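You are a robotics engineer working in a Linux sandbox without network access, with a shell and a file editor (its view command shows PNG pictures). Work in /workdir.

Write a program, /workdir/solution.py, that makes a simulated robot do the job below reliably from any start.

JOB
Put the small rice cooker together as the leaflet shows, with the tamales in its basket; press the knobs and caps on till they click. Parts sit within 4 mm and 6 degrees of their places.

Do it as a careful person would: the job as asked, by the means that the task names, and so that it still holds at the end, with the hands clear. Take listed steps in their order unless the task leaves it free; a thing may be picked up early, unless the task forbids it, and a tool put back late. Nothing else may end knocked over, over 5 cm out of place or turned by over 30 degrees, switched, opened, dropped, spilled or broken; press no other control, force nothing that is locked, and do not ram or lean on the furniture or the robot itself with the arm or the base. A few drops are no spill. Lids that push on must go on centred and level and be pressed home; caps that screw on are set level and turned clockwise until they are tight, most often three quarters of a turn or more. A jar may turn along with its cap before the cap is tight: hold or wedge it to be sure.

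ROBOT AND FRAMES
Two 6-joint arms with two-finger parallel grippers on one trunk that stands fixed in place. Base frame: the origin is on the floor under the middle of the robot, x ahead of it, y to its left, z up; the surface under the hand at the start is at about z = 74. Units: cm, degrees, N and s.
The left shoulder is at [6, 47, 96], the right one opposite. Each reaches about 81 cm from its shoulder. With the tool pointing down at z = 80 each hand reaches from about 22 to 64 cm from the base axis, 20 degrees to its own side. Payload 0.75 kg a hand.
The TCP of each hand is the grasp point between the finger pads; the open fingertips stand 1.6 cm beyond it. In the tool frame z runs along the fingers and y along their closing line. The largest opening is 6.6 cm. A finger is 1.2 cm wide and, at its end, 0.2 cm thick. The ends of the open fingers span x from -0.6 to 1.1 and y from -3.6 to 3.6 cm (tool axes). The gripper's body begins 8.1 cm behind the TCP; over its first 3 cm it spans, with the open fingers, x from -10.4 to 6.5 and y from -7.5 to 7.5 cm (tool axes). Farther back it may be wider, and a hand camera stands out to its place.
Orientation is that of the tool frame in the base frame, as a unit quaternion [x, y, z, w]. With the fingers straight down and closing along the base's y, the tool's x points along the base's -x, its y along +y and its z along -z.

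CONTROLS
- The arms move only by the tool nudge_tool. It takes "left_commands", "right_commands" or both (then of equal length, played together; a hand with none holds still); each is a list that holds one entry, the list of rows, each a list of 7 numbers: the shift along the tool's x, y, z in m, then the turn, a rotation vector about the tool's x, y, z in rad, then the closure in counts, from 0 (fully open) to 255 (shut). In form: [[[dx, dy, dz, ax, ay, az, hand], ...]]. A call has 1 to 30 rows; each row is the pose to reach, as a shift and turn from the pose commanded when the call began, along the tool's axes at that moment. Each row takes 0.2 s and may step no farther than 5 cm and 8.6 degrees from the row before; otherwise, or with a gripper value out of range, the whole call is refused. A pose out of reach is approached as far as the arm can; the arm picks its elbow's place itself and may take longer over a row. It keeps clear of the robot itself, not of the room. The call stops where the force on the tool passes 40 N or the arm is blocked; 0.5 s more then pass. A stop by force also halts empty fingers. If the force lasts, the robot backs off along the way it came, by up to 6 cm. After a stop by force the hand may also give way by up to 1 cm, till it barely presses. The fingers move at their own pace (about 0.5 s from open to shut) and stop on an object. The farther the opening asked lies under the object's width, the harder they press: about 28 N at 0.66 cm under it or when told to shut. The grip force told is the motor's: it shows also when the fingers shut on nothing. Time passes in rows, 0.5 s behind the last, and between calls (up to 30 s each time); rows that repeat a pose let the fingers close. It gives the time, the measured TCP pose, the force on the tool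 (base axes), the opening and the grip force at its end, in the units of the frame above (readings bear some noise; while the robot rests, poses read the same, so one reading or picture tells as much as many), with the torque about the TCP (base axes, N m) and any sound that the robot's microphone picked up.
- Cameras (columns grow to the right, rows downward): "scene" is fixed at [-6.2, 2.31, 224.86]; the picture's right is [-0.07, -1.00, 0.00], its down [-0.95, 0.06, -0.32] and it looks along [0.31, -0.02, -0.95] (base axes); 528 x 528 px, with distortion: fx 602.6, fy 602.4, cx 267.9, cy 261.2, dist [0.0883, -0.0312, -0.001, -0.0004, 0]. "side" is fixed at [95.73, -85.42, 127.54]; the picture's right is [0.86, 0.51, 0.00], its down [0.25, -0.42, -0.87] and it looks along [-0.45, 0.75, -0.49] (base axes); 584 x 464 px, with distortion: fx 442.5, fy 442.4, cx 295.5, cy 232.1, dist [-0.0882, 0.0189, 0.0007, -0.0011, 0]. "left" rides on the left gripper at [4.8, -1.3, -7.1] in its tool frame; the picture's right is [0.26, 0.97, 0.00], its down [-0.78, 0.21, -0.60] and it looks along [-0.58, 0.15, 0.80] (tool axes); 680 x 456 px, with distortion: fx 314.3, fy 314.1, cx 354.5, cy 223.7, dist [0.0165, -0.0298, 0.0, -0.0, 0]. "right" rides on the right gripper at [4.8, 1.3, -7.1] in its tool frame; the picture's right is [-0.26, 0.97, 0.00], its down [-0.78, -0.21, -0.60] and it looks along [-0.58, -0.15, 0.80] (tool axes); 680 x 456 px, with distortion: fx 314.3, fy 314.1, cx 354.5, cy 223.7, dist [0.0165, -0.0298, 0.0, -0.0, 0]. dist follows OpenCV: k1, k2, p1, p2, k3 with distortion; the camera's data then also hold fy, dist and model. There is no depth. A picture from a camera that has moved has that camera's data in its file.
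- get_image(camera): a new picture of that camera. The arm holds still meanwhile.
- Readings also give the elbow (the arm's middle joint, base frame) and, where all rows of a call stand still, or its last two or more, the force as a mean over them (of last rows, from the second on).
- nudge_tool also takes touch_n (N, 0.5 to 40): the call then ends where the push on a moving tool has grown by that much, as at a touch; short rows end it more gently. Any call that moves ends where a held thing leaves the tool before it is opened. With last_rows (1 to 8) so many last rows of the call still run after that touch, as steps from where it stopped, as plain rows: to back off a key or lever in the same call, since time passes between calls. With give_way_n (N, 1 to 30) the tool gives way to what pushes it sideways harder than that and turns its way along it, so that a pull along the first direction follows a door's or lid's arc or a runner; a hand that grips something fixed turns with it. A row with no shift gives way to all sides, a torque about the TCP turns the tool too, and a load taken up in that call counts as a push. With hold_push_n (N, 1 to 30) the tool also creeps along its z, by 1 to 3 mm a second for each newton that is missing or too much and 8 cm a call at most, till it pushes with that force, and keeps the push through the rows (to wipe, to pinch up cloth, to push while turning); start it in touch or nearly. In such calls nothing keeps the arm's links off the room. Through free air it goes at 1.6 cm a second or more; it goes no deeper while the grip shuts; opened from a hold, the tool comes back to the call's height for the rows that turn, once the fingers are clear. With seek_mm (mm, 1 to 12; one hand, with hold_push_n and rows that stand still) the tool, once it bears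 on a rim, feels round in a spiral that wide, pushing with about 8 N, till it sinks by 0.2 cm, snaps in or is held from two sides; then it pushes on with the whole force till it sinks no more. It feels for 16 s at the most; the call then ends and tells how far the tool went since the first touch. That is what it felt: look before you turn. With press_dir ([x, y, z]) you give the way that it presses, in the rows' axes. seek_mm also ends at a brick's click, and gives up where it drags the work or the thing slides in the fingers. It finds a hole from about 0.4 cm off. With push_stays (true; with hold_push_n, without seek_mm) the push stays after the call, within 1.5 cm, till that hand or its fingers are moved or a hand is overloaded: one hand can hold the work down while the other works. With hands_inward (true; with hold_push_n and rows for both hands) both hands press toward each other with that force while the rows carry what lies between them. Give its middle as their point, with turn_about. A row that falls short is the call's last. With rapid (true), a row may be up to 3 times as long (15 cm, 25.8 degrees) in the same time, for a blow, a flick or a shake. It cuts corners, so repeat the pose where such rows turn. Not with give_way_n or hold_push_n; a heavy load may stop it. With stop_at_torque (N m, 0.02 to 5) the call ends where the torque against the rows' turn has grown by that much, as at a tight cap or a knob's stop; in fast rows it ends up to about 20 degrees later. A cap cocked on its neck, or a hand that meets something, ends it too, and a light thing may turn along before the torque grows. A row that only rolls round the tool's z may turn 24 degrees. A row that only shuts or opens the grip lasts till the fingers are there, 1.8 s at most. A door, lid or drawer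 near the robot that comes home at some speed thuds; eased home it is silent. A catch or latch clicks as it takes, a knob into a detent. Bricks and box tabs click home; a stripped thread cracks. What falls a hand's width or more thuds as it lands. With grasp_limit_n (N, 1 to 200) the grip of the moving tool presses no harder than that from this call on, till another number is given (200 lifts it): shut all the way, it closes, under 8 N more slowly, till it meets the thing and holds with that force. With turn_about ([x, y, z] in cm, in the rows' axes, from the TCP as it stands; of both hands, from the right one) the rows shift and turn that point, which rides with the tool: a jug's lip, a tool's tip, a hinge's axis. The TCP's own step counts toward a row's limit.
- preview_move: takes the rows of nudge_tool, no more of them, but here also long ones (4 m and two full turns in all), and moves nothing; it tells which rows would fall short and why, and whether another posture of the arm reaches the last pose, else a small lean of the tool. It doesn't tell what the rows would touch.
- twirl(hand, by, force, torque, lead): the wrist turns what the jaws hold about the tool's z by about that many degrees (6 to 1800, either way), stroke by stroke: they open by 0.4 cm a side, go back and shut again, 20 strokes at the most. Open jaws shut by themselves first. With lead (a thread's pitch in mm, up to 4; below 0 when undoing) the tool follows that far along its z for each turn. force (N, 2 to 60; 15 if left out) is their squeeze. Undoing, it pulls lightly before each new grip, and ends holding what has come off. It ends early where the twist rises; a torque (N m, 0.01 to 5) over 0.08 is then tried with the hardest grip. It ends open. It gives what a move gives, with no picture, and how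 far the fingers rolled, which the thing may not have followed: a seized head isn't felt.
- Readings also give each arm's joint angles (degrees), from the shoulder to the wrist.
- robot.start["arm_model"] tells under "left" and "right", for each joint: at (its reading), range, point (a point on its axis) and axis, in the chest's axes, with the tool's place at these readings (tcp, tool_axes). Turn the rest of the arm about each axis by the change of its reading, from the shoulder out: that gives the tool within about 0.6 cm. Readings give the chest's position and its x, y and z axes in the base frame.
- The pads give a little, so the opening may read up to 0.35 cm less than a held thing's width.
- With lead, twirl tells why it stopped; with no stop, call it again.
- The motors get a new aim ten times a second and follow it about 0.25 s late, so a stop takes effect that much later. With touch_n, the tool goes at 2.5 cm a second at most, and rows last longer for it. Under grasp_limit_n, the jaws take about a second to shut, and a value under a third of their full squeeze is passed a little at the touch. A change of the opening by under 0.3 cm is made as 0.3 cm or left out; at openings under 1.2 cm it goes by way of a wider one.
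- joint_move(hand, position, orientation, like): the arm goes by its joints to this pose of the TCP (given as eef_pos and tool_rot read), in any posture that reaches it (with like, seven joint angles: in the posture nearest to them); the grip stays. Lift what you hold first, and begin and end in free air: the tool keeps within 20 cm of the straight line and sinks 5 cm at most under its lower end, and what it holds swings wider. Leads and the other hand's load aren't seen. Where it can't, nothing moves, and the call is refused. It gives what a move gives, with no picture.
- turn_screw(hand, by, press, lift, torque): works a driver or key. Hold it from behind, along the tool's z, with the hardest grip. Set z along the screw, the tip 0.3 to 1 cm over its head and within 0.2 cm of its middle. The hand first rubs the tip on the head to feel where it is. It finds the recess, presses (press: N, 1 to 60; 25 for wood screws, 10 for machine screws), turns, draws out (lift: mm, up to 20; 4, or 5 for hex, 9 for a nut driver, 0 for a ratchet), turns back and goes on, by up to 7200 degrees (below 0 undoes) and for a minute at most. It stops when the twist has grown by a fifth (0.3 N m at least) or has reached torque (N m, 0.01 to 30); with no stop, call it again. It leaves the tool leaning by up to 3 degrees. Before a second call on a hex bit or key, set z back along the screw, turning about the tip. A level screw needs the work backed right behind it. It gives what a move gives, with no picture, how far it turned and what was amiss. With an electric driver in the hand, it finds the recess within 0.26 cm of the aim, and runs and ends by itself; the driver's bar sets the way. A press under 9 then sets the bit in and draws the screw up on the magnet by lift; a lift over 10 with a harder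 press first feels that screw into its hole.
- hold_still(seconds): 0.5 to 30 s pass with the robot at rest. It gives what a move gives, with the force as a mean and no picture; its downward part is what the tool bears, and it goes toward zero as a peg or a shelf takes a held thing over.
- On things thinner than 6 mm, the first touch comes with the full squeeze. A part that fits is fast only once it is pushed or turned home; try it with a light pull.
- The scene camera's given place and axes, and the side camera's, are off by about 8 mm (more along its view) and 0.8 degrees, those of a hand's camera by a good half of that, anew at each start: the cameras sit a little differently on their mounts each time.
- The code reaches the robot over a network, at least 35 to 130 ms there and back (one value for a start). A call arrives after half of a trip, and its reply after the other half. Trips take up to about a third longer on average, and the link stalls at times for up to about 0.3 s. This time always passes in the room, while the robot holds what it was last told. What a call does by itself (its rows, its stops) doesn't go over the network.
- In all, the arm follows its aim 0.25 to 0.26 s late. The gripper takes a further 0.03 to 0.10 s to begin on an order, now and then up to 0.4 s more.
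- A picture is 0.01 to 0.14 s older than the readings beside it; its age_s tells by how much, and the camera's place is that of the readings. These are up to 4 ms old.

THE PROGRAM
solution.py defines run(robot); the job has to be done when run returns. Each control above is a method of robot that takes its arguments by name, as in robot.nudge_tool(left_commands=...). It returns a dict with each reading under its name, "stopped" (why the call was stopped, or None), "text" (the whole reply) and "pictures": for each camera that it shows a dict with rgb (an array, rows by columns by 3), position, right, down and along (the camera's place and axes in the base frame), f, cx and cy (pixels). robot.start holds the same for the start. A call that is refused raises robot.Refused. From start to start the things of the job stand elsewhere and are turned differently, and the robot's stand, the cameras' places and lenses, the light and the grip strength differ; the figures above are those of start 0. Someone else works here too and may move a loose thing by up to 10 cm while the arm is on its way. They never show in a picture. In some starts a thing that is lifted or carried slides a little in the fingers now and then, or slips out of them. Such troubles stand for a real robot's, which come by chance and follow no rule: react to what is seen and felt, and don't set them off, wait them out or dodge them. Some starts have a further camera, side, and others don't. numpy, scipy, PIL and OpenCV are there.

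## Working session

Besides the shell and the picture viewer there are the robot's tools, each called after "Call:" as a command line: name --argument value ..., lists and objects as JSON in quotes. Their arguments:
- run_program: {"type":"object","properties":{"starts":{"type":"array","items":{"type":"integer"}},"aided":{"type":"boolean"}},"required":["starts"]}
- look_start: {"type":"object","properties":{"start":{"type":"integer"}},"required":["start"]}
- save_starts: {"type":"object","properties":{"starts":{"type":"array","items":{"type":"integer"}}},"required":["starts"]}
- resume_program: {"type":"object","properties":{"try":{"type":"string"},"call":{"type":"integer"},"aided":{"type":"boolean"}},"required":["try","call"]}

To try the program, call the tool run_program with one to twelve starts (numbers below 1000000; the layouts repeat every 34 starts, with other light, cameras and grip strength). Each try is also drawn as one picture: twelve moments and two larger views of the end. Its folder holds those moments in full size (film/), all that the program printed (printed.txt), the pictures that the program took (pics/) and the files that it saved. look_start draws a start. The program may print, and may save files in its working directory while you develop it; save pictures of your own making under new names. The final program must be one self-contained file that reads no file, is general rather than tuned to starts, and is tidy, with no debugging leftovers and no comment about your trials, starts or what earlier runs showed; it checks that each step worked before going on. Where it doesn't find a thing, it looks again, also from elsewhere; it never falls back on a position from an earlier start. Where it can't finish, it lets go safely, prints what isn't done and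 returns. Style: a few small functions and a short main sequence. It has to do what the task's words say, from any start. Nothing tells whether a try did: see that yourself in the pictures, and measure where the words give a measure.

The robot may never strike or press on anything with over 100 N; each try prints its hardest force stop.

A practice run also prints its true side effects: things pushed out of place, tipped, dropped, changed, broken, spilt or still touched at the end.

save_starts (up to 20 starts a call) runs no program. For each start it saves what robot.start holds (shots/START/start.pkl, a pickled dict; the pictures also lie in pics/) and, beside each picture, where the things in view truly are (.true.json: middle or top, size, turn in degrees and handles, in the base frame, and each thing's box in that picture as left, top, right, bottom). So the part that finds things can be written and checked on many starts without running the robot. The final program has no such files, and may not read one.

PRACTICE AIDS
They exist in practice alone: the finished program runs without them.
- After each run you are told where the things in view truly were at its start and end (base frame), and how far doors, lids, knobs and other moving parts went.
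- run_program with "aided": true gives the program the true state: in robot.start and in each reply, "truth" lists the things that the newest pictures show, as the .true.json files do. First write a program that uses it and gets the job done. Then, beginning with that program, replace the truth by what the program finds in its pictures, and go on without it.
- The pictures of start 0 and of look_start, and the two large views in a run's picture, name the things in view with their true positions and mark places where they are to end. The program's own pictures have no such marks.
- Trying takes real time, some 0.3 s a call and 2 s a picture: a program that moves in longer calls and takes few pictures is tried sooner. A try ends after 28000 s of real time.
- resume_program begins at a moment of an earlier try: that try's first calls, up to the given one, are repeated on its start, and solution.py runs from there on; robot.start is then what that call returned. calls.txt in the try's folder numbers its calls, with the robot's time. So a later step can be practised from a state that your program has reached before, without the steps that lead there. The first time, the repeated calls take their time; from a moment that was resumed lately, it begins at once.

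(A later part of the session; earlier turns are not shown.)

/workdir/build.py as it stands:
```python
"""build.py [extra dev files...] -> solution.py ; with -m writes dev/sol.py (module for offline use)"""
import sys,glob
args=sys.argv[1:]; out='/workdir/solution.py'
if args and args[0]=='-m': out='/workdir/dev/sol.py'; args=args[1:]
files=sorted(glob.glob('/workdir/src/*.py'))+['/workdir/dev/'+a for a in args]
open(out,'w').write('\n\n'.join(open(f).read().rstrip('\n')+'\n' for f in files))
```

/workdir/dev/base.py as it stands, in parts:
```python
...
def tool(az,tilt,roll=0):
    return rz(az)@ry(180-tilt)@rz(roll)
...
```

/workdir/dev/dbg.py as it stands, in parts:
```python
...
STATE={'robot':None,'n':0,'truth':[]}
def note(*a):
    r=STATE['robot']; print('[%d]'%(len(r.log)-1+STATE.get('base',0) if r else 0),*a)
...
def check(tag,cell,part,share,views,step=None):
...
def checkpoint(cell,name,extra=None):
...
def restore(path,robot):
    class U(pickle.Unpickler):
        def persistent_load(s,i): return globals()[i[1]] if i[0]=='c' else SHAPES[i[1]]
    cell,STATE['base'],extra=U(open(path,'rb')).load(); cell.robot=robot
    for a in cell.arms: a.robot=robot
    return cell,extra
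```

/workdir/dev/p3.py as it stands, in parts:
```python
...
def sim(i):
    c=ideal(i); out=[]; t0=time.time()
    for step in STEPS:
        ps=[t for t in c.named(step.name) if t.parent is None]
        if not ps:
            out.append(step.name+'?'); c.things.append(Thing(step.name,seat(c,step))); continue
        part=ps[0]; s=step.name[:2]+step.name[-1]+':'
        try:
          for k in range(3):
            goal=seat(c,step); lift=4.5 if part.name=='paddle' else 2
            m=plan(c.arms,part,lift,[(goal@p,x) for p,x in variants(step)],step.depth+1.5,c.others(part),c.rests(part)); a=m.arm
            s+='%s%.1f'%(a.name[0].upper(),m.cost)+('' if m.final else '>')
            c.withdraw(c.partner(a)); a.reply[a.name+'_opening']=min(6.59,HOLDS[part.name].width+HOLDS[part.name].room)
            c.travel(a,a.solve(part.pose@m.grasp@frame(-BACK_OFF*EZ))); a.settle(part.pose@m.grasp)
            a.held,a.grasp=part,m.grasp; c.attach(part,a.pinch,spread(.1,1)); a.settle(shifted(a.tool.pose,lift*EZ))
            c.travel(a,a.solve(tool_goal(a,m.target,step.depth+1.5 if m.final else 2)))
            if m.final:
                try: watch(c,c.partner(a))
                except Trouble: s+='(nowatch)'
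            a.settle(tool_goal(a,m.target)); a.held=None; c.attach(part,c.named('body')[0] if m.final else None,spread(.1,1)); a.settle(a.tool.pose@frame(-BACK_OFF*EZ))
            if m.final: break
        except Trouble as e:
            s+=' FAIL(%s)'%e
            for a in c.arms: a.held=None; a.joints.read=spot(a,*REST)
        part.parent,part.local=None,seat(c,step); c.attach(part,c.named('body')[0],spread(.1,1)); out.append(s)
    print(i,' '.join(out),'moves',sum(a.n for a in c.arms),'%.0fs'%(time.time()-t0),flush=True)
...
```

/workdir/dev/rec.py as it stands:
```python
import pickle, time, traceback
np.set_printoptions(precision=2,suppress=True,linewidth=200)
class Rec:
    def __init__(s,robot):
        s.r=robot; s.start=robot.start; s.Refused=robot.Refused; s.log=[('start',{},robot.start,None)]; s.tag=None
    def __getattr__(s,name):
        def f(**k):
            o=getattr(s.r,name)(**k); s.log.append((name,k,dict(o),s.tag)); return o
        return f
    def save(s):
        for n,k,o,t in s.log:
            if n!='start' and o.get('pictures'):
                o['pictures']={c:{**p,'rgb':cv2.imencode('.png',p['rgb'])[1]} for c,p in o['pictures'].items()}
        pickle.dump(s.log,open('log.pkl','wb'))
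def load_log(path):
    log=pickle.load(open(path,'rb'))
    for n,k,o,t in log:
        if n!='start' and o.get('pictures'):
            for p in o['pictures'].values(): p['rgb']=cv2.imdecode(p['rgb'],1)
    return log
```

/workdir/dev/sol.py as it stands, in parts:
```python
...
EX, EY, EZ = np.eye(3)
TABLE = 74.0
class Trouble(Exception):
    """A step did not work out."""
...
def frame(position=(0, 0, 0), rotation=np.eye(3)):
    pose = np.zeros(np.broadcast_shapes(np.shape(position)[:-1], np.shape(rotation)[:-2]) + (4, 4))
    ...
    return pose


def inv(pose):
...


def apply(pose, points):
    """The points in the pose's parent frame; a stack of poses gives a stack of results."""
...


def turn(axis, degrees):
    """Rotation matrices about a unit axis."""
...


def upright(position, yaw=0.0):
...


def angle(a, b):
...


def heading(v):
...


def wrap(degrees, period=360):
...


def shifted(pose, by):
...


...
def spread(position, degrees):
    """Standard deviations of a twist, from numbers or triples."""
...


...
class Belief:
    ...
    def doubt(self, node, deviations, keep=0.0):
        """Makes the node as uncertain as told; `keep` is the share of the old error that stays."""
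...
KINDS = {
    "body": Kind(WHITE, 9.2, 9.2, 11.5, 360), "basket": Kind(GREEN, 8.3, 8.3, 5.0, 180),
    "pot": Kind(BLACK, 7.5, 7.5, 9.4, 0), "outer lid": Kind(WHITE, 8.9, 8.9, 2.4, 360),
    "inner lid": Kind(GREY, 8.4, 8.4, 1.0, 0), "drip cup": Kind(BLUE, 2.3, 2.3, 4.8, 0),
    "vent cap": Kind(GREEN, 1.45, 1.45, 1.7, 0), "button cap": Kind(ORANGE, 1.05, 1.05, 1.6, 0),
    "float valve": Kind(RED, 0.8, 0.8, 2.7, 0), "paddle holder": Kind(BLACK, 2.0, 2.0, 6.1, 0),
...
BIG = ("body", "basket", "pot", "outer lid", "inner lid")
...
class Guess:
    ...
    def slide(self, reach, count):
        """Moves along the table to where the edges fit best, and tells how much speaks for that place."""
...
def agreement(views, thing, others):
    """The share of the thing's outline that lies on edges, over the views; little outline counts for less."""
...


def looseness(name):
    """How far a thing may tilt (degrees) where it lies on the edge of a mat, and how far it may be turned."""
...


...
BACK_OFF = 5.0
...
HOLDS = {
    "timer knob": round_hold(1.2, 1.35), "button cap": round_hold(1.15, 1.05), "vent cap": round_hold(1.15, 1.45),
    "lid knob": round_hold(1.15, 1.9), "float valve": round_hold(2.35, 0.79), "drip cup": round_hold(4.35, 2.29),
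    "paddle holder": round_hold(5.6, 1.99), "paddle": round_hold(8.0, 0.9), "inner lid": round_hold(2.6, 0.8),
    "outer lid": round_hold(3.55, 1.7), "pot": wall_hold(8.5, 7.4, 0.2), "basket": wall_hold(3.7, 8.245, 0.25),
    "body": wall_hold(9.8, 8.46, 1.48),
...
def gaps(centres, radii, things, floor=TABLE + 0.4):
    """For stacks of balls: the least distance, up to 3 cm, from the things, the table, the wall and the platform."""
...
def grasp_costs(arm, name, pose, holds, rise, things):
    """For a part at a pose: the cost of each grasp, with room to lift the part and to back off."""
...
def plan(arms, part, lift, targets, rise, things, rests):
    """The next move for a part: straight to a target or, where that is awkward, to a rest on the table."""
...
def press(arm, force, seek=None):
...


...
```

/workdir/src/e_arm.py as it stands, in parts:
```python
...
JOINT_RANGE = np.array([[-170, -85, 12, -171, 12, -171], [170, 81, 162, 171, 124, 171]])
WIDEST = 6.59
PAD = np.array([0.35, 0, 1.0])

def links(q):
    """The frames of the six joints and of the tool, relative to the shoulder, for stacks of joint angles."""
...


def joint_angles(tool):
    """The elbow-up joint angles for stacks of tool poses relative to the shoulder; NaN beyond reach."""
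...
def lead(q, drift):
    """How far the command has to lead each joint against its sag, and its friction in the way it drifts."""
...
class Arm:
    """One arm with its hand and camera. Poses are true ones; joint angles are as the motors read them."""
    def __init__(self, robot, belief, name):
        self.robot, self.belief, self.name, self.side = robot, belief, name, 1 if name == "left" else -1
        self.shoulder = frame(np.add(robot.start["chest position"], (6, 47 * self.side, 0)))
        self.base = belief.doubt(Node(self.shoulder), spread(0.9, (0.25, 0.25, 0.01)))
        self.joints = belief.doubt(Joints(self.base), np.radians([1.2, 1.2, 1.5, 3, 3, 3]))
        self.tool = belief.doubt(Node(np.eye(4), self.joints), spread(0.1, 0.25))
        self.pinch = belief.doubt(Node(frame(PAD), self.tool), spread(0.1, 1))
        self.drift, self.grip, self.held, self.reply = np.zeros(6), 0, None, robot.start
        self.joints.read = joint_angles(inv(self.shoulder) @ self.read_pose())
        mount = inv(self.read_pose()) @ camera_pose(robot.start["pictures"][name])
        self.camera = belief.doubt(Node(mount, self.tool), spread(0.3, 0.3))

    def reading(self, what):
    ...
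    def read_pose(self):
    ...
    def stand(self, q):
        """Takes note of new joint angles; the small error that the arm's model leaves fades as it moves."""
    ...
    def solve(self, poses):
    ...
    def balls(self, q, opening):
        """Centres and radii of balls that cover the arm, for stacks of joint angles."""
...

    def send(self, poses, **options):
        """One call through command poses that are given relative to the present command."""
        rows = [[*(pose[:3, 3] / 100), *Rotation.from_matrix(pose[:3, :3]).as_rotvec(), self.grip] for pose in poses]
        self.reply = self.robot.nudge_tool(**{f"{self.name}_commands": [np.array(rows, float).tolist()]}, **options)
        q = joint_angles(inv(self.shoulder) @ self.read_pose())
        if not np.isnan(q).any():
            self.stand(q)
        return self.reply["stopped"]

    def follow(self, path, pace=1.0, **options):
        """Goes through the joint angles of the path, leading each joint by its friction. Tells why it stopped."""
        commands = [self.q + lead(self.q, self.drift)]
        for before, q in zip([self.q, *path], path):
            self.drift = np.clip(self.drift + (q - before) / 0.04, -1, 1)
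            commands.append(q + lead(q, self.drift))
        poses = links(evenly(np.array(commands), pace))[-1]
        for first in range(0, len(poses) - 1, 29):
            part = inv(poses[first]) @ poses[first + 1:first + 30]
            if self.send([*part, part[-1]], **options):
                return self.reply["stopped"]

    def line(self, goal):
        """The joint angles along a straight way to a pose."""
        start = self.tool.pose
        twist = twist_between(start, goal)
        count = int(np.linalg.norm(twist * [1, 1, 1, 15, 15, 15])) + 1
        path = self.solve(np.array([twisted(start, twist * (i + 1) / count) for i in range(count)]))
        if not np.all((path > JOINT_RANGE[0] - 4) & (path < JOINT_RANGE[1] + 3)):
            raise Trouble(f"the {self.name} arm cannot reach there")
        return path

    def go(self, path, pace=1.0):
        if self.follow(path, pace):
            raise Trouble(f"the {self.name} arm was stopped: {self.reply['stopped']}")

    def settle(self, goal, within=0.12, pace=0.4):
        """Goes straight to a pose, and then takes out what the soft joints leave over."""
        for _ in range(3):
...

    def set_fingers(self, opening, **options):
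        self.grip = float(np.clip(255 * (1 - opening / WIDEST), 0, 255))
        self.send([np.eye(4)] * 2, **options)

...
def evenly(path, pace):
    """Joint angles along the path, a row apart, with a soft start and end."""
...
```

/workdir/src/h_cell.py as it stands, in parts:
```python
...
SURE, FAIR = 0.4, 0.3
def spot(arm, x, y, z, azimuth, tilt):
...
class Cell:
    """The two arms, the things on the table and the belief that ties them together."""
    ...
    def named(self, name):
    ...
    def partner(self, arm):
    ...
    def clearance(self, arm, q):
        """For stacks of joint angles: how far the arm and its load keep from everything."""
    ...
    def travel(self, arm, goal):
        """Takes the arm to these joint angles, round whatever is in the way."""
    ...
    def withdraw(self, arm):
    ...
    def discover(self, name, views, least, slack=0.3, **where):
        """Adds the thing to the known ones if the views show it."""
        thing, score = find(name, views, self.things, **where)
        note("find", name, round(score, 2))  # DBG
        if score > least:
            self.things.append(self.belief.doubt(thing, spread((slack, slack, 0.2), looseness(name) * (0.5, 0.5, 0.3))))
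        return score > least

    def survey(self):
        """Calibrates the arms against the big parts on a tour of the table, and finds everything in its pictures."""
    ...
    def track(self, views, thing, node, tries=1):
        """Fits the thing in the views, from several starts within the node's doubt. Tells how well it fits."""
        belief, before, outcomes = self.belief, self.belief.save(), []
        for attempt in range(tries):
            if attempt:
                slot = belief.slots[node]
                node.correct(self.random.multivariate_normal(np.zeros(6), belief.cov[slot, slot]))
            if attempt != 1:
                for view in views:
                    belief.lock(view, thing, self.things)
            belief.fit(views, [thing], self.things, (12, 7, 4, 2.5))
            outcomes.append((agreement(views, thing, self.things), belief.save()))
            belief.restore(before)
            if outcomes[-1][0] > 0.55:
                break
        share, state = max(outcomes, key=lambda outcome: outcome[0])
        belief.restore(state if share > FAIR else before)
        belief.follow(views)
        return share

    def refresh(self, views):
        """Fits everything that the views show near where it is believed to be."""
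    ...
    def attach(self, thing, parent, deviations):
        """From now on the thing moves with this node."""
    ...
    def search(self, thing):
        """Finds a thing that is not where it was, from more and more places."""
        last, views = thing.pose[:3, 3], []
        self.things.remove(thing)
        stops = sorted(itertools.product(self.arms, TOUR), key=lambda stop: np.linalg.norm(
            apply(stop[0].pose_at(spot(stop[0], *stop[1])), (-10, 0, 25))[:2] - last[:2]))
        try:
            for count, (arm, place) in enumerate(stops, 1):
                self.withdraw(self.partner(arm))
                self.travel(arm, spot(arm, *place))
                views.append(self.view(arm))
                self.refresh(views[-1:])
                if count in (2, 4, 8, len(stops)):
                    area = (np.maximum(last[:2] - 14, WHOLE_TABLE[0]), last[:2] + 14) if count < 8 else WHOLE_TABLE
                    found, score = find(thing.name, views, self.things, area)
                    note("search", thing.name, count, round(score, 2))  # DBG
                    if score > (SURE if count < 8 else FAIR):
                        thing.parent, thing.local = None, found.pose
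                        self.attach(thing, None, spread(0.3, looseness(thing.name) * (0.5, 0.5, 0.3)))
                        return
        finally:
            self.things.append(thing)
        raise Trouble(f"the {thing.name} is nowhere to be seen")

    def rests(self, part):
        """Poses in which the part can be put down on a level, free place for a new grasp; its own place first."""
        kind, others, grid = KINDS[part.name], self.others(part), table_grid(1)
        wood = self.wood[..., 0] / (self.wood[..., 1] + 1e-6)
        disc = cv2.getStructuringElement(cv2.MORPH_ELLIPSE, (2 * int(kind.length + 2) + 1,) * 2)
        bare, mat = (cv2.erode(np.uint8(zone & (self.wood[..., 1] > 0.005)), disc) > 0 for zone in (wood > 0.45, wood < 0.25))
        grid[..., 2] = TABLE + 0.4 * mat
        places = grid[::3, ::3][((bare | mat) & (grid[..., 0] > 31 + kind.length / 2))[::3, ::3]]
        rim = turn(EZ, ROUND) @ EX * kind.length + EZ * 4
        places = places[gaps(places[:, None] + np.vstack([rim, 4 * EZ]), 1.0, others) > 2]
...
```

```bash
cd /workdir
python - <<'E'
p='/workdir/src/e_arm.py'; s=open(p).read()
s=s.replace("WIDEST = 6.59\n","STIFFNESS = np.array([160, 240, 300, 55, 110, 50])  # N m per rad\nWIDEST = 6.59\n")
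s=s.replace("        self.drift, self.grip, self.held, self.reply = np.zeros(6), 0, None, robot.start\n",
"        self.drift, self.bias, self.grip, self.reply = np.zeros(6), np.zeros(6), 0, robot.start\n        self.held, self.grasp, self.clicked = None, None, False\n")
old=s[s.index("    def send(self"):s.index("    def line(self, goal")]
new='''    def send(self, poses, **options):
        """One call through command poses that are given relative to the present command."""
        rows = [[*(pose[:3, 3] / 100), *Rotation.from_matrix(pose[:3, :3]).as_rotvec(), self.grip] for pose in poses]
        self.reply = self.robot.nudge_tool(**{f"{self.name}_commands": [np.array(rows, float).tolist()]}, **options)
        self.clicked |= any(sound in str(self.reply.get("heard")) for sound in ("snap", "click"))
        if self.reply.get("heard"):  # DBG
            note("heard", self.reply["heard"])  # DBG
        q = joint_angles(inv(self.shoulder) @ self.read_pose())
        if not np.isnan(q).any():
            self.stand(q)
        if self.reply["stopped"]:
            self.drift, self.bias = np.zeros(6), np.zeros(6)
            raise Trouble(f"the {self.name} arm was stopped: {self.reply['stopped']}")

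    def command(self, commands, pace):
        """Moves the command through these joint angles, the first being the present ones."""
        poses = links(evenly(np.array(commands), pace))[-1]
        for first in range(0, len(poses) - 1, 29):
            part = inv(poses[first]) @ poses[first + 1:first + 30]
            self.send([*part, part[-1]])

    def go(self, path, pace=1.0):
        """Goes through the joint angles of the path, leading each joint by its friction."""
        commands = [self.q + lead(self.q, self.drift)]
        for before, q in zip([self.q, *path], path):
            self.drift = np.clip(self.drift + (q - before) / 0.04, -1, 1)
            commands += [before + lead(before, self.drift), q + lead(q, self.drift)]
        self.command(commands, pace)

    def push(self, force):
        """Bends the soft joints so that the pads press straight down with this force on what bears them."""
        motions = self.joints.motions()
        lever = motions[:3] + np.cross(motions[3:].T, self.joints.local[:3, :3] @ PAD).T
        before, self.bias = self.bias, np.degrees(-force * lever[2] / 100 / STIFFNESS)
        self.command([self.q + before, self.q + self.bias], 0.35)

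'''
s=s.replace(old,new)
old=s[s.index("    def go(self, path, pace=1.0):\n        if self.follow"):s.index("    def set_fingers")]
new='''    def move(self, goal, pace=0.35):
        self.go(self.line(goal), pace)

    def lag(self, goal):
        """From where the pads would be at the goal to where they are."""
        return apply(self.tool.pose, PAD) - apply(goal, PAD)

'''
s=s.replace(old,new)
open(p,'w').write(s)

p='/workdir/src/h_cell.py'; s=open(p).read()
s=s.replace('''            self.things.append(self.belief.doubt(thing, spread((slack, slack, 0.2), looseness(name) * (0.5, 0.5, 0.3))))
        return score > least
''','''            self.things.append(thing)
            self.put(thing, thing.pose, slack)
        return score > least

    def put(self, thing, pose, slack=0.3):
        """Takes the thing to rest on the table in about this pose; a small one that seems level is level."""
        tilt = looseness(thing.name)[0] / 2
        if tilt > 1.9 and pose[2, 2] > np.cos(np.radians(4.5)):
            pose, tilt = upright(pose[:3, 3], heading(pose[:3, 0])), 0.5
        thing.parent, thing.local = None, pose
        self.attach(thing, None, spread((slack, slack, 0.2), (tilt, tilt, 3)))
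''')
s=s.replace('''                        thing.parent, thing.local = None, found.pose
                        self.attach(thing, None, spread(0.3, looseness(thing.name) * (0.5, 0.5, 0.3)))
                        return
''','''                        return self.put(thing, found.pose)
''')
s=s.replace('''            outcomes.append((agreement(views, thing, self.things), belief.save()))
            belief.restore(before)
            if outcomes[-1][0] > 0.55:''','''            outcomes.append((max(agreement([view], thing, self.things) for view in views), belief.save()))
            belief.restore(before)
            if outcomes[-1][0] > 0.5:''')
open(p,'w').write(s)
E
cat > src/i_job.py <<'E'
# ---------------------------------------------------------------- the job

# A part, the one that bears it, its place on that and its turn against the body; the height over that place
# where it has to find its way in, the height where it is clear of everything, and whether it clicks.
Step = namedtuple("Step", "name base offset yaw entry clear click")
STEPS = (
    Step("timer knob", "body", (-2.6, -12.9, 4.04), 0, 0.86, 0.9, True),
    Step("button cap", "body", (2.6, -12.9, 4.04), 0, 0.86, 0.9, True),
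    Step("pot", "body", (0, 0, 3.95), 0, 7.5, 7.6, False),
    Step("basket", "pot", (0, 0, 8.66), 0, 0.74, 0.8, False),
    Step("tamale", "basket", (0, 4.26, 1.0), 0, 0.0, 0.5, False),
    Step("tamale", "basket", (0, -4.26, 1.0), 0, 0.0, 0.5, False),
    Step("tamale", "basket", (0, 0, 1.0), 0, 0.0, 0.5, False),
    Step("inner lid", "basket", (0, 0, 4.28), 0, 0.72, 0.8, False),
    Step("outer lid", "inner lid", (0, 0, 0.2), 0, 2.0, 4.2, False),
    Step("float valve", "outer lid", (-5.5, 0, 1.18), 0, 1.22, 1.3, False),
    Step("vent cap", "outer lid", (5.5, 0, 2.4), 0, 1.2, 1.2, True),
    Step("lid knob", "inner lid", (0, 0, 4.2), 0, 1.0, 1.0, True),
    Step("paddle holder", "body", (9.3, -8.4, 3.95), 0, 4.45, 4.5, False),
    Step("drip cup", "body", (-9.3, -8.4, 5.22), 0, 3.18, 3.2, False),
    Step("paddle", "paddle holder", (0, 0, 0.3), 47.9, 5.8, 5.8, False),
)
HOVER = 2.4


def seat(cell, step):
    """Where the part belongs, going by where the part that bears it now is."""
    base, body = cell.named(step.base)[0], cell.named("body")[0]
    axes = body.pose[:3, :3]
    if step.base in ("basket", "outer lid"):
        axes = axes @ turn(EZ, wrap(heading((inv(body.pose) @ base.pose)[:3, 0]), KINDS[step.base].period))
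    return frame(base.pose[:3, 3], axes) @ upright(step.offset, step.yaw)


def variants(step):
    """The poses, relative to the seat, in which the part may be let go, and how little each is liked."""
    turns = [upright((0, 0, 0), yaw) for yaw in range(0, 360, KINDS[step.name].period or 10)]
    if step.name != "tamale":
        return [(shifted(pose, 0.4 * EZ * (step.name == "pot")), 0.0) for pose in turns]
    return [(frame((0, 0, drop + 0.011 * abs(lean)), turn(EX, lean)) @ pose, abs(lean) / 12 + drop)
            for pose in turns for lean in range(-21, 22, 7) for drop in (0.15, 0.6)]


def misfit(part, goal):
    """The part's offset from the goal, its tilt and its turn against it."""
    local, period = inv(goal) @ part.pose, KINDS[part.name].period
    return local[:3, 3], angle(local[:3, 2], EZ), wrap(heading(local[:3, 0]), period) if period else 0.0


def tool_goal(arm, target, rise=0.0):
    """The tool pose that brings the held part, as it now sits in the fingers, over the target."""
    part, target = arm.held, shifted(target, rise * EZ)
    held = inv(arm.tool.pose) @ part.pose
    if not KINDS[part.name].period:
        target = target @ upright((0, 0, 0), heading((arm.grasp @ held)[:3, 0]))
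    return target @ inv(held)


def pick(cell, part, move, lift):
    """Takes the part up, after seeing that it is still where it was."""
    arm, hold = move.arm, HOLDS[part.name]
    cell.withdraw(cell.partner(arm))
    for room in (3.0, 2.0, 1.4, hold.room):
        opening = min(hold.width + max(room, hold.room), WIDEST)
        if gaps(*arm.balls(arm.solve(part.pose @ move.grasp), opening), cell.things, 0) > 0.3:
            break
    arm.set_fingers(opening)
    cell.travel(arm, arm.solve(part.pose @ move.grasp @ frame(-BACK_OFF * EZ)))
    for _ in range(2):
        view = cell.view(arm)
        share = cell.track([view], part, part, 2)
        check("pick", cell, part, share, [view])  # DBG
        if share < FAIR:
            raise Trouble(f"the {part.name} is not where it was")
        cell.refresh([view])
        for _ in range(2):
            if np.linalg.norm(arm.lag(part.pose @ move.grasp)) > 0.22:
                arm.move(part.pose @ move.grasp)
    arm.set_fingers(0, grasp_limit_n=5 if part.name == "tamale" else 200)
    note("grip", arm.opening, arm.reading("finger_force"), arm.lag(part.pose @ move.grasp))  # DBG
    if not -0.55 < arm.opening - hold.width < 0.3 or arm.opening < hold.width / 2:
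        raise Trouble(f"the fingers missed the {part.name}")
    aside = apply(inv(arm.tool.pose) @ part.pose @ move.grasp, PAD)[1]
    arm.pinch.local, arm.held, arm.grasp, arm.clicked = frame(PAD), part, move.grasp, False
    cell.attach(part, arm.pinch, spread(0.02, 0.1))
    part.local = shifted(part.local, -aside * EY)
    cell.belief.doubt(arm.pinch, spread(0.1, 1.5 if part.name in (*BIG, "tamale", "paddle") else 0.7))
    arm.move(shifted(arm.tool.pose, lift * EZ))
    examine(cell, arm, [cell.view(arm)])


def examine(cell, arm, views):
    """Sees how the part sits in the fingers, allowing for more and more of a slide."""
    part, best = arm.held, (-1, None)
    before = cell.belief.save()
    for scale, tries in ((1, 2), (4, 5)):
        cell.belief.doubt(arm.pinch, scale * spread((0.1, 0.03, 0.1), 1.2 if part.name in BIG else (0.4, 1, 0.4)), 1)
        share = cell.track(views, part, arm.pinch, tries) - 0.015 * scale
        best = max(best, (share, cell.belief.save()), key=lambda option: option[0])
        cell.belief.restore(before)
        if share > SURE:
            break
    cell.belief.restore(best[1])
    cell.refresh(views)
    check("held", cell, part, best[0], views)  # DBG
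    if best[0] < 0.2 or not holding(arm):
        raise Trouble(f"the {part.name} has slipped")


def holding(arm):
    return arm.held is not None and arm.opening > HOLDS[arm.held.name].width / 2


def watch(cell, arm):
    """Takes a hand to where its camera sees the whole cooker."""
    x, y, _ = cell.named("body")[0].pose[:3, 3]
    cell.travel(arm, spot(arm, x - 13, y * arm.side + 22, 105, -62, 30))


def lower(cell, step, arm, variant, eyes):
    """Lines the held part up from above, always ending on the way down, and tries whether it goes in."""
    part, body = arm.held, cell.named("body")[0]

    def goal(rise):
        return tool_goal(arm, seat(cell, step) @ variant, rise)

    entry = max(step.entry - variant[2, 3], 0)
    for rise in (step.clear + 1.2, entry + 0.55):
        views = [cell.view(eye) for eye in eyes]
        cell.belief.doubt(body, spread((0.05, 0.05, 0.01), (0.02, 0.02, 0.1)), 1)
        share = cell.track(views, body, body, 2)
        examine(cell, arm, views)
        check("over", cell, part, share, views, step)  # DBG
        arm.move(goal(rise), 0.3)
    if np.linalg.norm(arm.lag(goal(0))[:2]) > 0.1:
        arm.move(goal(entry + 0.2), 0.3)
    check("entry", cell, part, 0, [], step)  # DBG
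    probe = goal(max(entry - 0.6, -0.1))
    arm.move(probe, 0.2)
    check("probe %.2f" % arm.lag(probe)[2], cell, part, 0, [], step)  # DBG
    if arm.lag(probe)[2] > 0.3 and entry and not step.click:
        return False
    if entry > 0.6:
        arm.move(goal(0), 0.3)
        check("down", cell, part, 0, [], step)  # DBG
    if step.click:
        for force in (8, 16, 24, 31):
            if not arm.clicked:
                arm.push(force)
                check("push %d %s" % (force, arm.reading("contact_force")), cell, part, 0, [], step)  # DBG
        arm.push(0)
        return arm.clicked
    return arm.lag(goal(0))[2] < 0.45


def place(cell, step, arm, variant):
    """Puts the held part in its seat and lets go of it."""
    part, body, eyes = arm.held, cell.named("body")[0], [arm]
    cell.travel(arm, arm.solve(tool_goal(arm, seat(cell, step) @ variant, step.clear + HOVER)))
    if step.name in (*BIG, "tamale", "paddle"):
        watch(cell, cell.partner(arm))
        eyes.append(cell.partner(arm))
    for _ in range(5):
        if lower(cell, step, arm, variant, eyes):
            break
        arm.move(tool_goal(arm, seat(cell, step) @ variant, step.clear + HOVER))
    else:
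        raise Trouble(f"the {part.name} does not go in")
    let_go(arm)
    part.parent, part.local = None, seat(cell, step) @ upright((0, 0, 0), heading(variant[:3, 0]))
    cell.attach(part, body, spread((0.2, 0.2, 0.15), (1.5, 1.5, 2.5) if step.name != "pot" else 0.7))
    cell.belief.doubt(body, spread((0.1, 0.1, 0.01), (0.02, 0.02, 0.3)), 1)
    views = [cell.view(eye) for eye in eyes]
    cell.refresh(views)
    share = cell.track(views, part, part, 4)
    check("placed", cell, part, share, views, step)  # DBG
    if share < FAIR and not step.click:
        raise Trouble(f"the {part.name} is not to be seen in its place")


def let_go(arm):
    hold, arm.held = HOLDS[arm.held.name], None
    arm.set_fingers(hold.width + hold.room)
    arm.move(arm.tool.pose @ frame(-BACK_OFF * EZ))


def set_down(cell, arm, target):
    """Puts the held part on the table."""
    part = arm.held
    cell.travel(arm, arm.solve(tool_goal(arm, target, HOVER)))
    examine(cell, arm, [cell.view(arm)])
    arm.move(tool_goal(arm, target, 0.8))
    arm.move(tool_goal(arm, target, -0.15), 0.2)
    let_go(arm)
    cell.put(part, target)


def recover(cell, part):
    """After trouble: frees the hands and finds out where the part is."""
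    for arm in cell.arms:
        if holding(arm):
            others = cell.others(part)
            grasp = inv(part.pose) @ arm.tool.pose
            rest = min(cell.rests(part), key=lambda rest: grasp_costs(arm, part.name, rest, grasp[None], HOVER, others)[0])
            arm.move(shifted(arm.tool.pose, 2 * EZ))
            return set_down(cell, arm, rest)
        if arm.held:
            arm.held = None
            cell.put(part, upright((*part.pose[:2, 3], TABLE)))
        if arm.grip > 250:
            arm.set_fingers(HOLDS[part.name].width + HOLDS[part.name].room)
        if cell.clearance(arm, arm.q[None])[0] < 1.5:
            arm.move(arm.tool.pose @ frame(-BACK_OFF * EZ))
    cell.search(part)


def seated(cell, step, part):
    offset, tilt, yaw = misfit(part, seat(cell, step))
    return np.linalg.norm(offset[:2]) < 0.33 and abs(offset[2]) < 0.45 and max(tilt, abs(yaw)) < 4.5


def next_move(cell, step, part):
    goal = seat(cell, step)
    lift = step.clear + 1 if part.parent else 4.5 if part.name == "paddle" else 2.0
    return plan(cell.arms, part, lift, [(goal @ pose, cost) for pose, cost in variants(step)], step.clear + HOVER,
                cell.others(part), cell.rests(part)), lift


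def fit_part(cell, step, part):
    """Brings the part to its seat, in as many moves and attempts as it takes."""
    for _ in range(6):
        move, lift = next_move(cell, step, part)
        variant = inv(seat(cell, step)) @ move.target
        note("plan", step.name, move.arm.name, round(move.cost, 2), move.final, "tilt", angle(move.grasp[:3, 2], -EZ).round(), "lean", angle(variant[:3, 2], EZ).round(), variant[2, 3].round(1))  # DBG
        try:
            pick(cell, part, move, lift)
            if not move.final:
                set_down(cell, move.arm, move.target)
                continue
            place(cell, step, move.arm, variant)
            if step.click or seated(cell, step, part):
                return
            note("NOT SEATED")  # DBG
        except Trouble as trouble:
            note("TROUBLE", trouble)  # DBG
            recover(cell, part)
    raise Trouble(f"the {part.name} could not be put in its place")
E
cat > dev/m1.py <<'E'
def report(cell):
    for arm in cell.arms: watch(cell,arm)
    for v in [cell.view(a) for a in cell.arms]+[cell.view()]: pass
def run(robot):
    r=Rec(robot); STATE['robot']=r
    try:
        if RESUME: cell,first=restore(RESUME,r)
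        else: cell=Cell(r); cell.survey(); first=0; checkpoint(cell,'0',0)
        for i,step in list(enumerate(STEPS))[first:]:
            parts=[t for t in cell.named(step.name) if t.parent is None]
            part=parts[0]
            fit_part(cell,step,part); checkpoint(cell,str(i+1),i+1)
        report(cell); print('ALL DONE')
    except Exception: traceback.print_exc(file=__import__('sys').stdout)
    r.save(); print('\n'*2500)
RESUME=None
E
sed -i 's/a.settle(/a.move(/g; s/step.depth+1.5/step.clear+HOVER/g' dev/p3.py
python build.py -m rec.py dbg.py; cd dev; export OMP_NUM_THREADS=1; (timeout 550 python p3.py 0 1 5  > o1 2>&1 &  timeout 550 python p3.py 8 9 18 > o2 2>&1; wait); cat o1 o2; cd ..; python build.py rec.py dbg.py m1.py
```

```text
0 tib:L0.0 bup:L0.1 pot:L0.0 bat:R0.0 tae:L2.7 tae:L1.7 tae:L1.9 ind:R0.1 oud:L0.5 fle:L0.1 vep:R0.2 lib:L0.2 par:R0.0 drp:R1.0 pae:R0.2 moves 144 14s
1 tib:R0.0 bup:L0.1 pot:L0.0 bat:R0.0 tae:L2.8 tae:L1.7 tae:L1.7 ind:R0.0 oud:L0.5 fle:L0.2 vep:R0.1 lib:L0.2 par:R0.0 drp:R0.3 pae:R0.1 moves 144 12s
5 tib:R0.0 bup:L0.1 pot:L0.0 bat:R0.0 tae:R2.1 tae:L2.0 tae:L1.7 ind:R0.0 oud:L0.4 fle:L0.1 vep:R0.2 lib:L0.2 par:R0.1 drp:R0.8 pae:R0.1 moves 148 14s
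8 tib:R0.0 bup:L0.1 pot:L0.0 bat:R0.0 tae:L2.7 tae:L1.8 tae:L1.8 ind:R0.0 oud:L0.6 fle:L0.1 vep:R0.2 lib:L0.2 par:R0.0 drp:R0.6 pae:R0.1 moves 147 14s
9 tib:R0.0 bup:L0.1 pot:L0.0 bat:R0.0 tae:R3.0 tae:L1.7 tae:L1.7 ind:R0.0 oud:L0.5 fle:L0.1 vep:R0.2 lib:L0.2 par:R0.0 drp:L0.0 pae:R0.1 moves 147 10s
18 tib:L0.0 bup:L0.1 pot:L0.0 bat:R0.1 tae:L1.4 tae:L1.1 tae:L1.2 ind:R0.3 oud:L0.2 fle:L0.1 vep:R1.0 lib:L0.1 par:R0.0 drp:L0.0 pae:R0.1 moves 145 11s
```

```bash
cd /workdir; wc -l src/*.py dev/*.py solution.py; ls runs
```

```text
    79 src/a_geometry.py
   174 src/b_shapes.py
   136 src/c_vision.py
   121 src/d_belief.py
   196 src/e_arm.py
   163 src/f_find.py
   134 src/g_plan.py
   213 src/h_cell.py
   247 src/i_job.py
    12 dev/an1.py
    27 dev/an2.py
    29 dev/an3.py
    17 dev/an4.py
    34 dev/an5.py
    31 dev/an6.py
    13 dev/an7.py
    88 dev/ba.py
    11 dev/ba2.py
    58 dev/base.py
   303 dev/core.py
    50 dev/dbg.py
    61 dev/dims.py
    35 dev/ex1.py
    17 dev/ex2.py
    21 dev/ex3.py
    58 dev/fing.py
    10 dev/grid.py
    27 dev/k1.py
    21 dev/k2.py
    10 dev/k3.py
    15 dev/k4.py
    16 dev/m1.py
    21 dev/m2.py
    15 dev/mont.py
    37 dev/off.py
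    24 dev/p1.py
    17 dev/p2.py
    44 dev/p3.py
    16 dev/p4.py
    20 dev/rec.py
  1553 dev/sol.py
    19 dev/t1.py
    27 dev/t2.py
    17 dev/t3.py
    50 dev/t4.py
    10 dev/t5.py
  1571 solution.py
  5868 total
003_start14
004_start0
005_start0
006_start0
006_start1
006_start3
007_start34
008_start36
008_start40
008_start44
008_start48
008_start59
008_start61
008_start66
008_start68
009_start0
010_start0
011_start0
```

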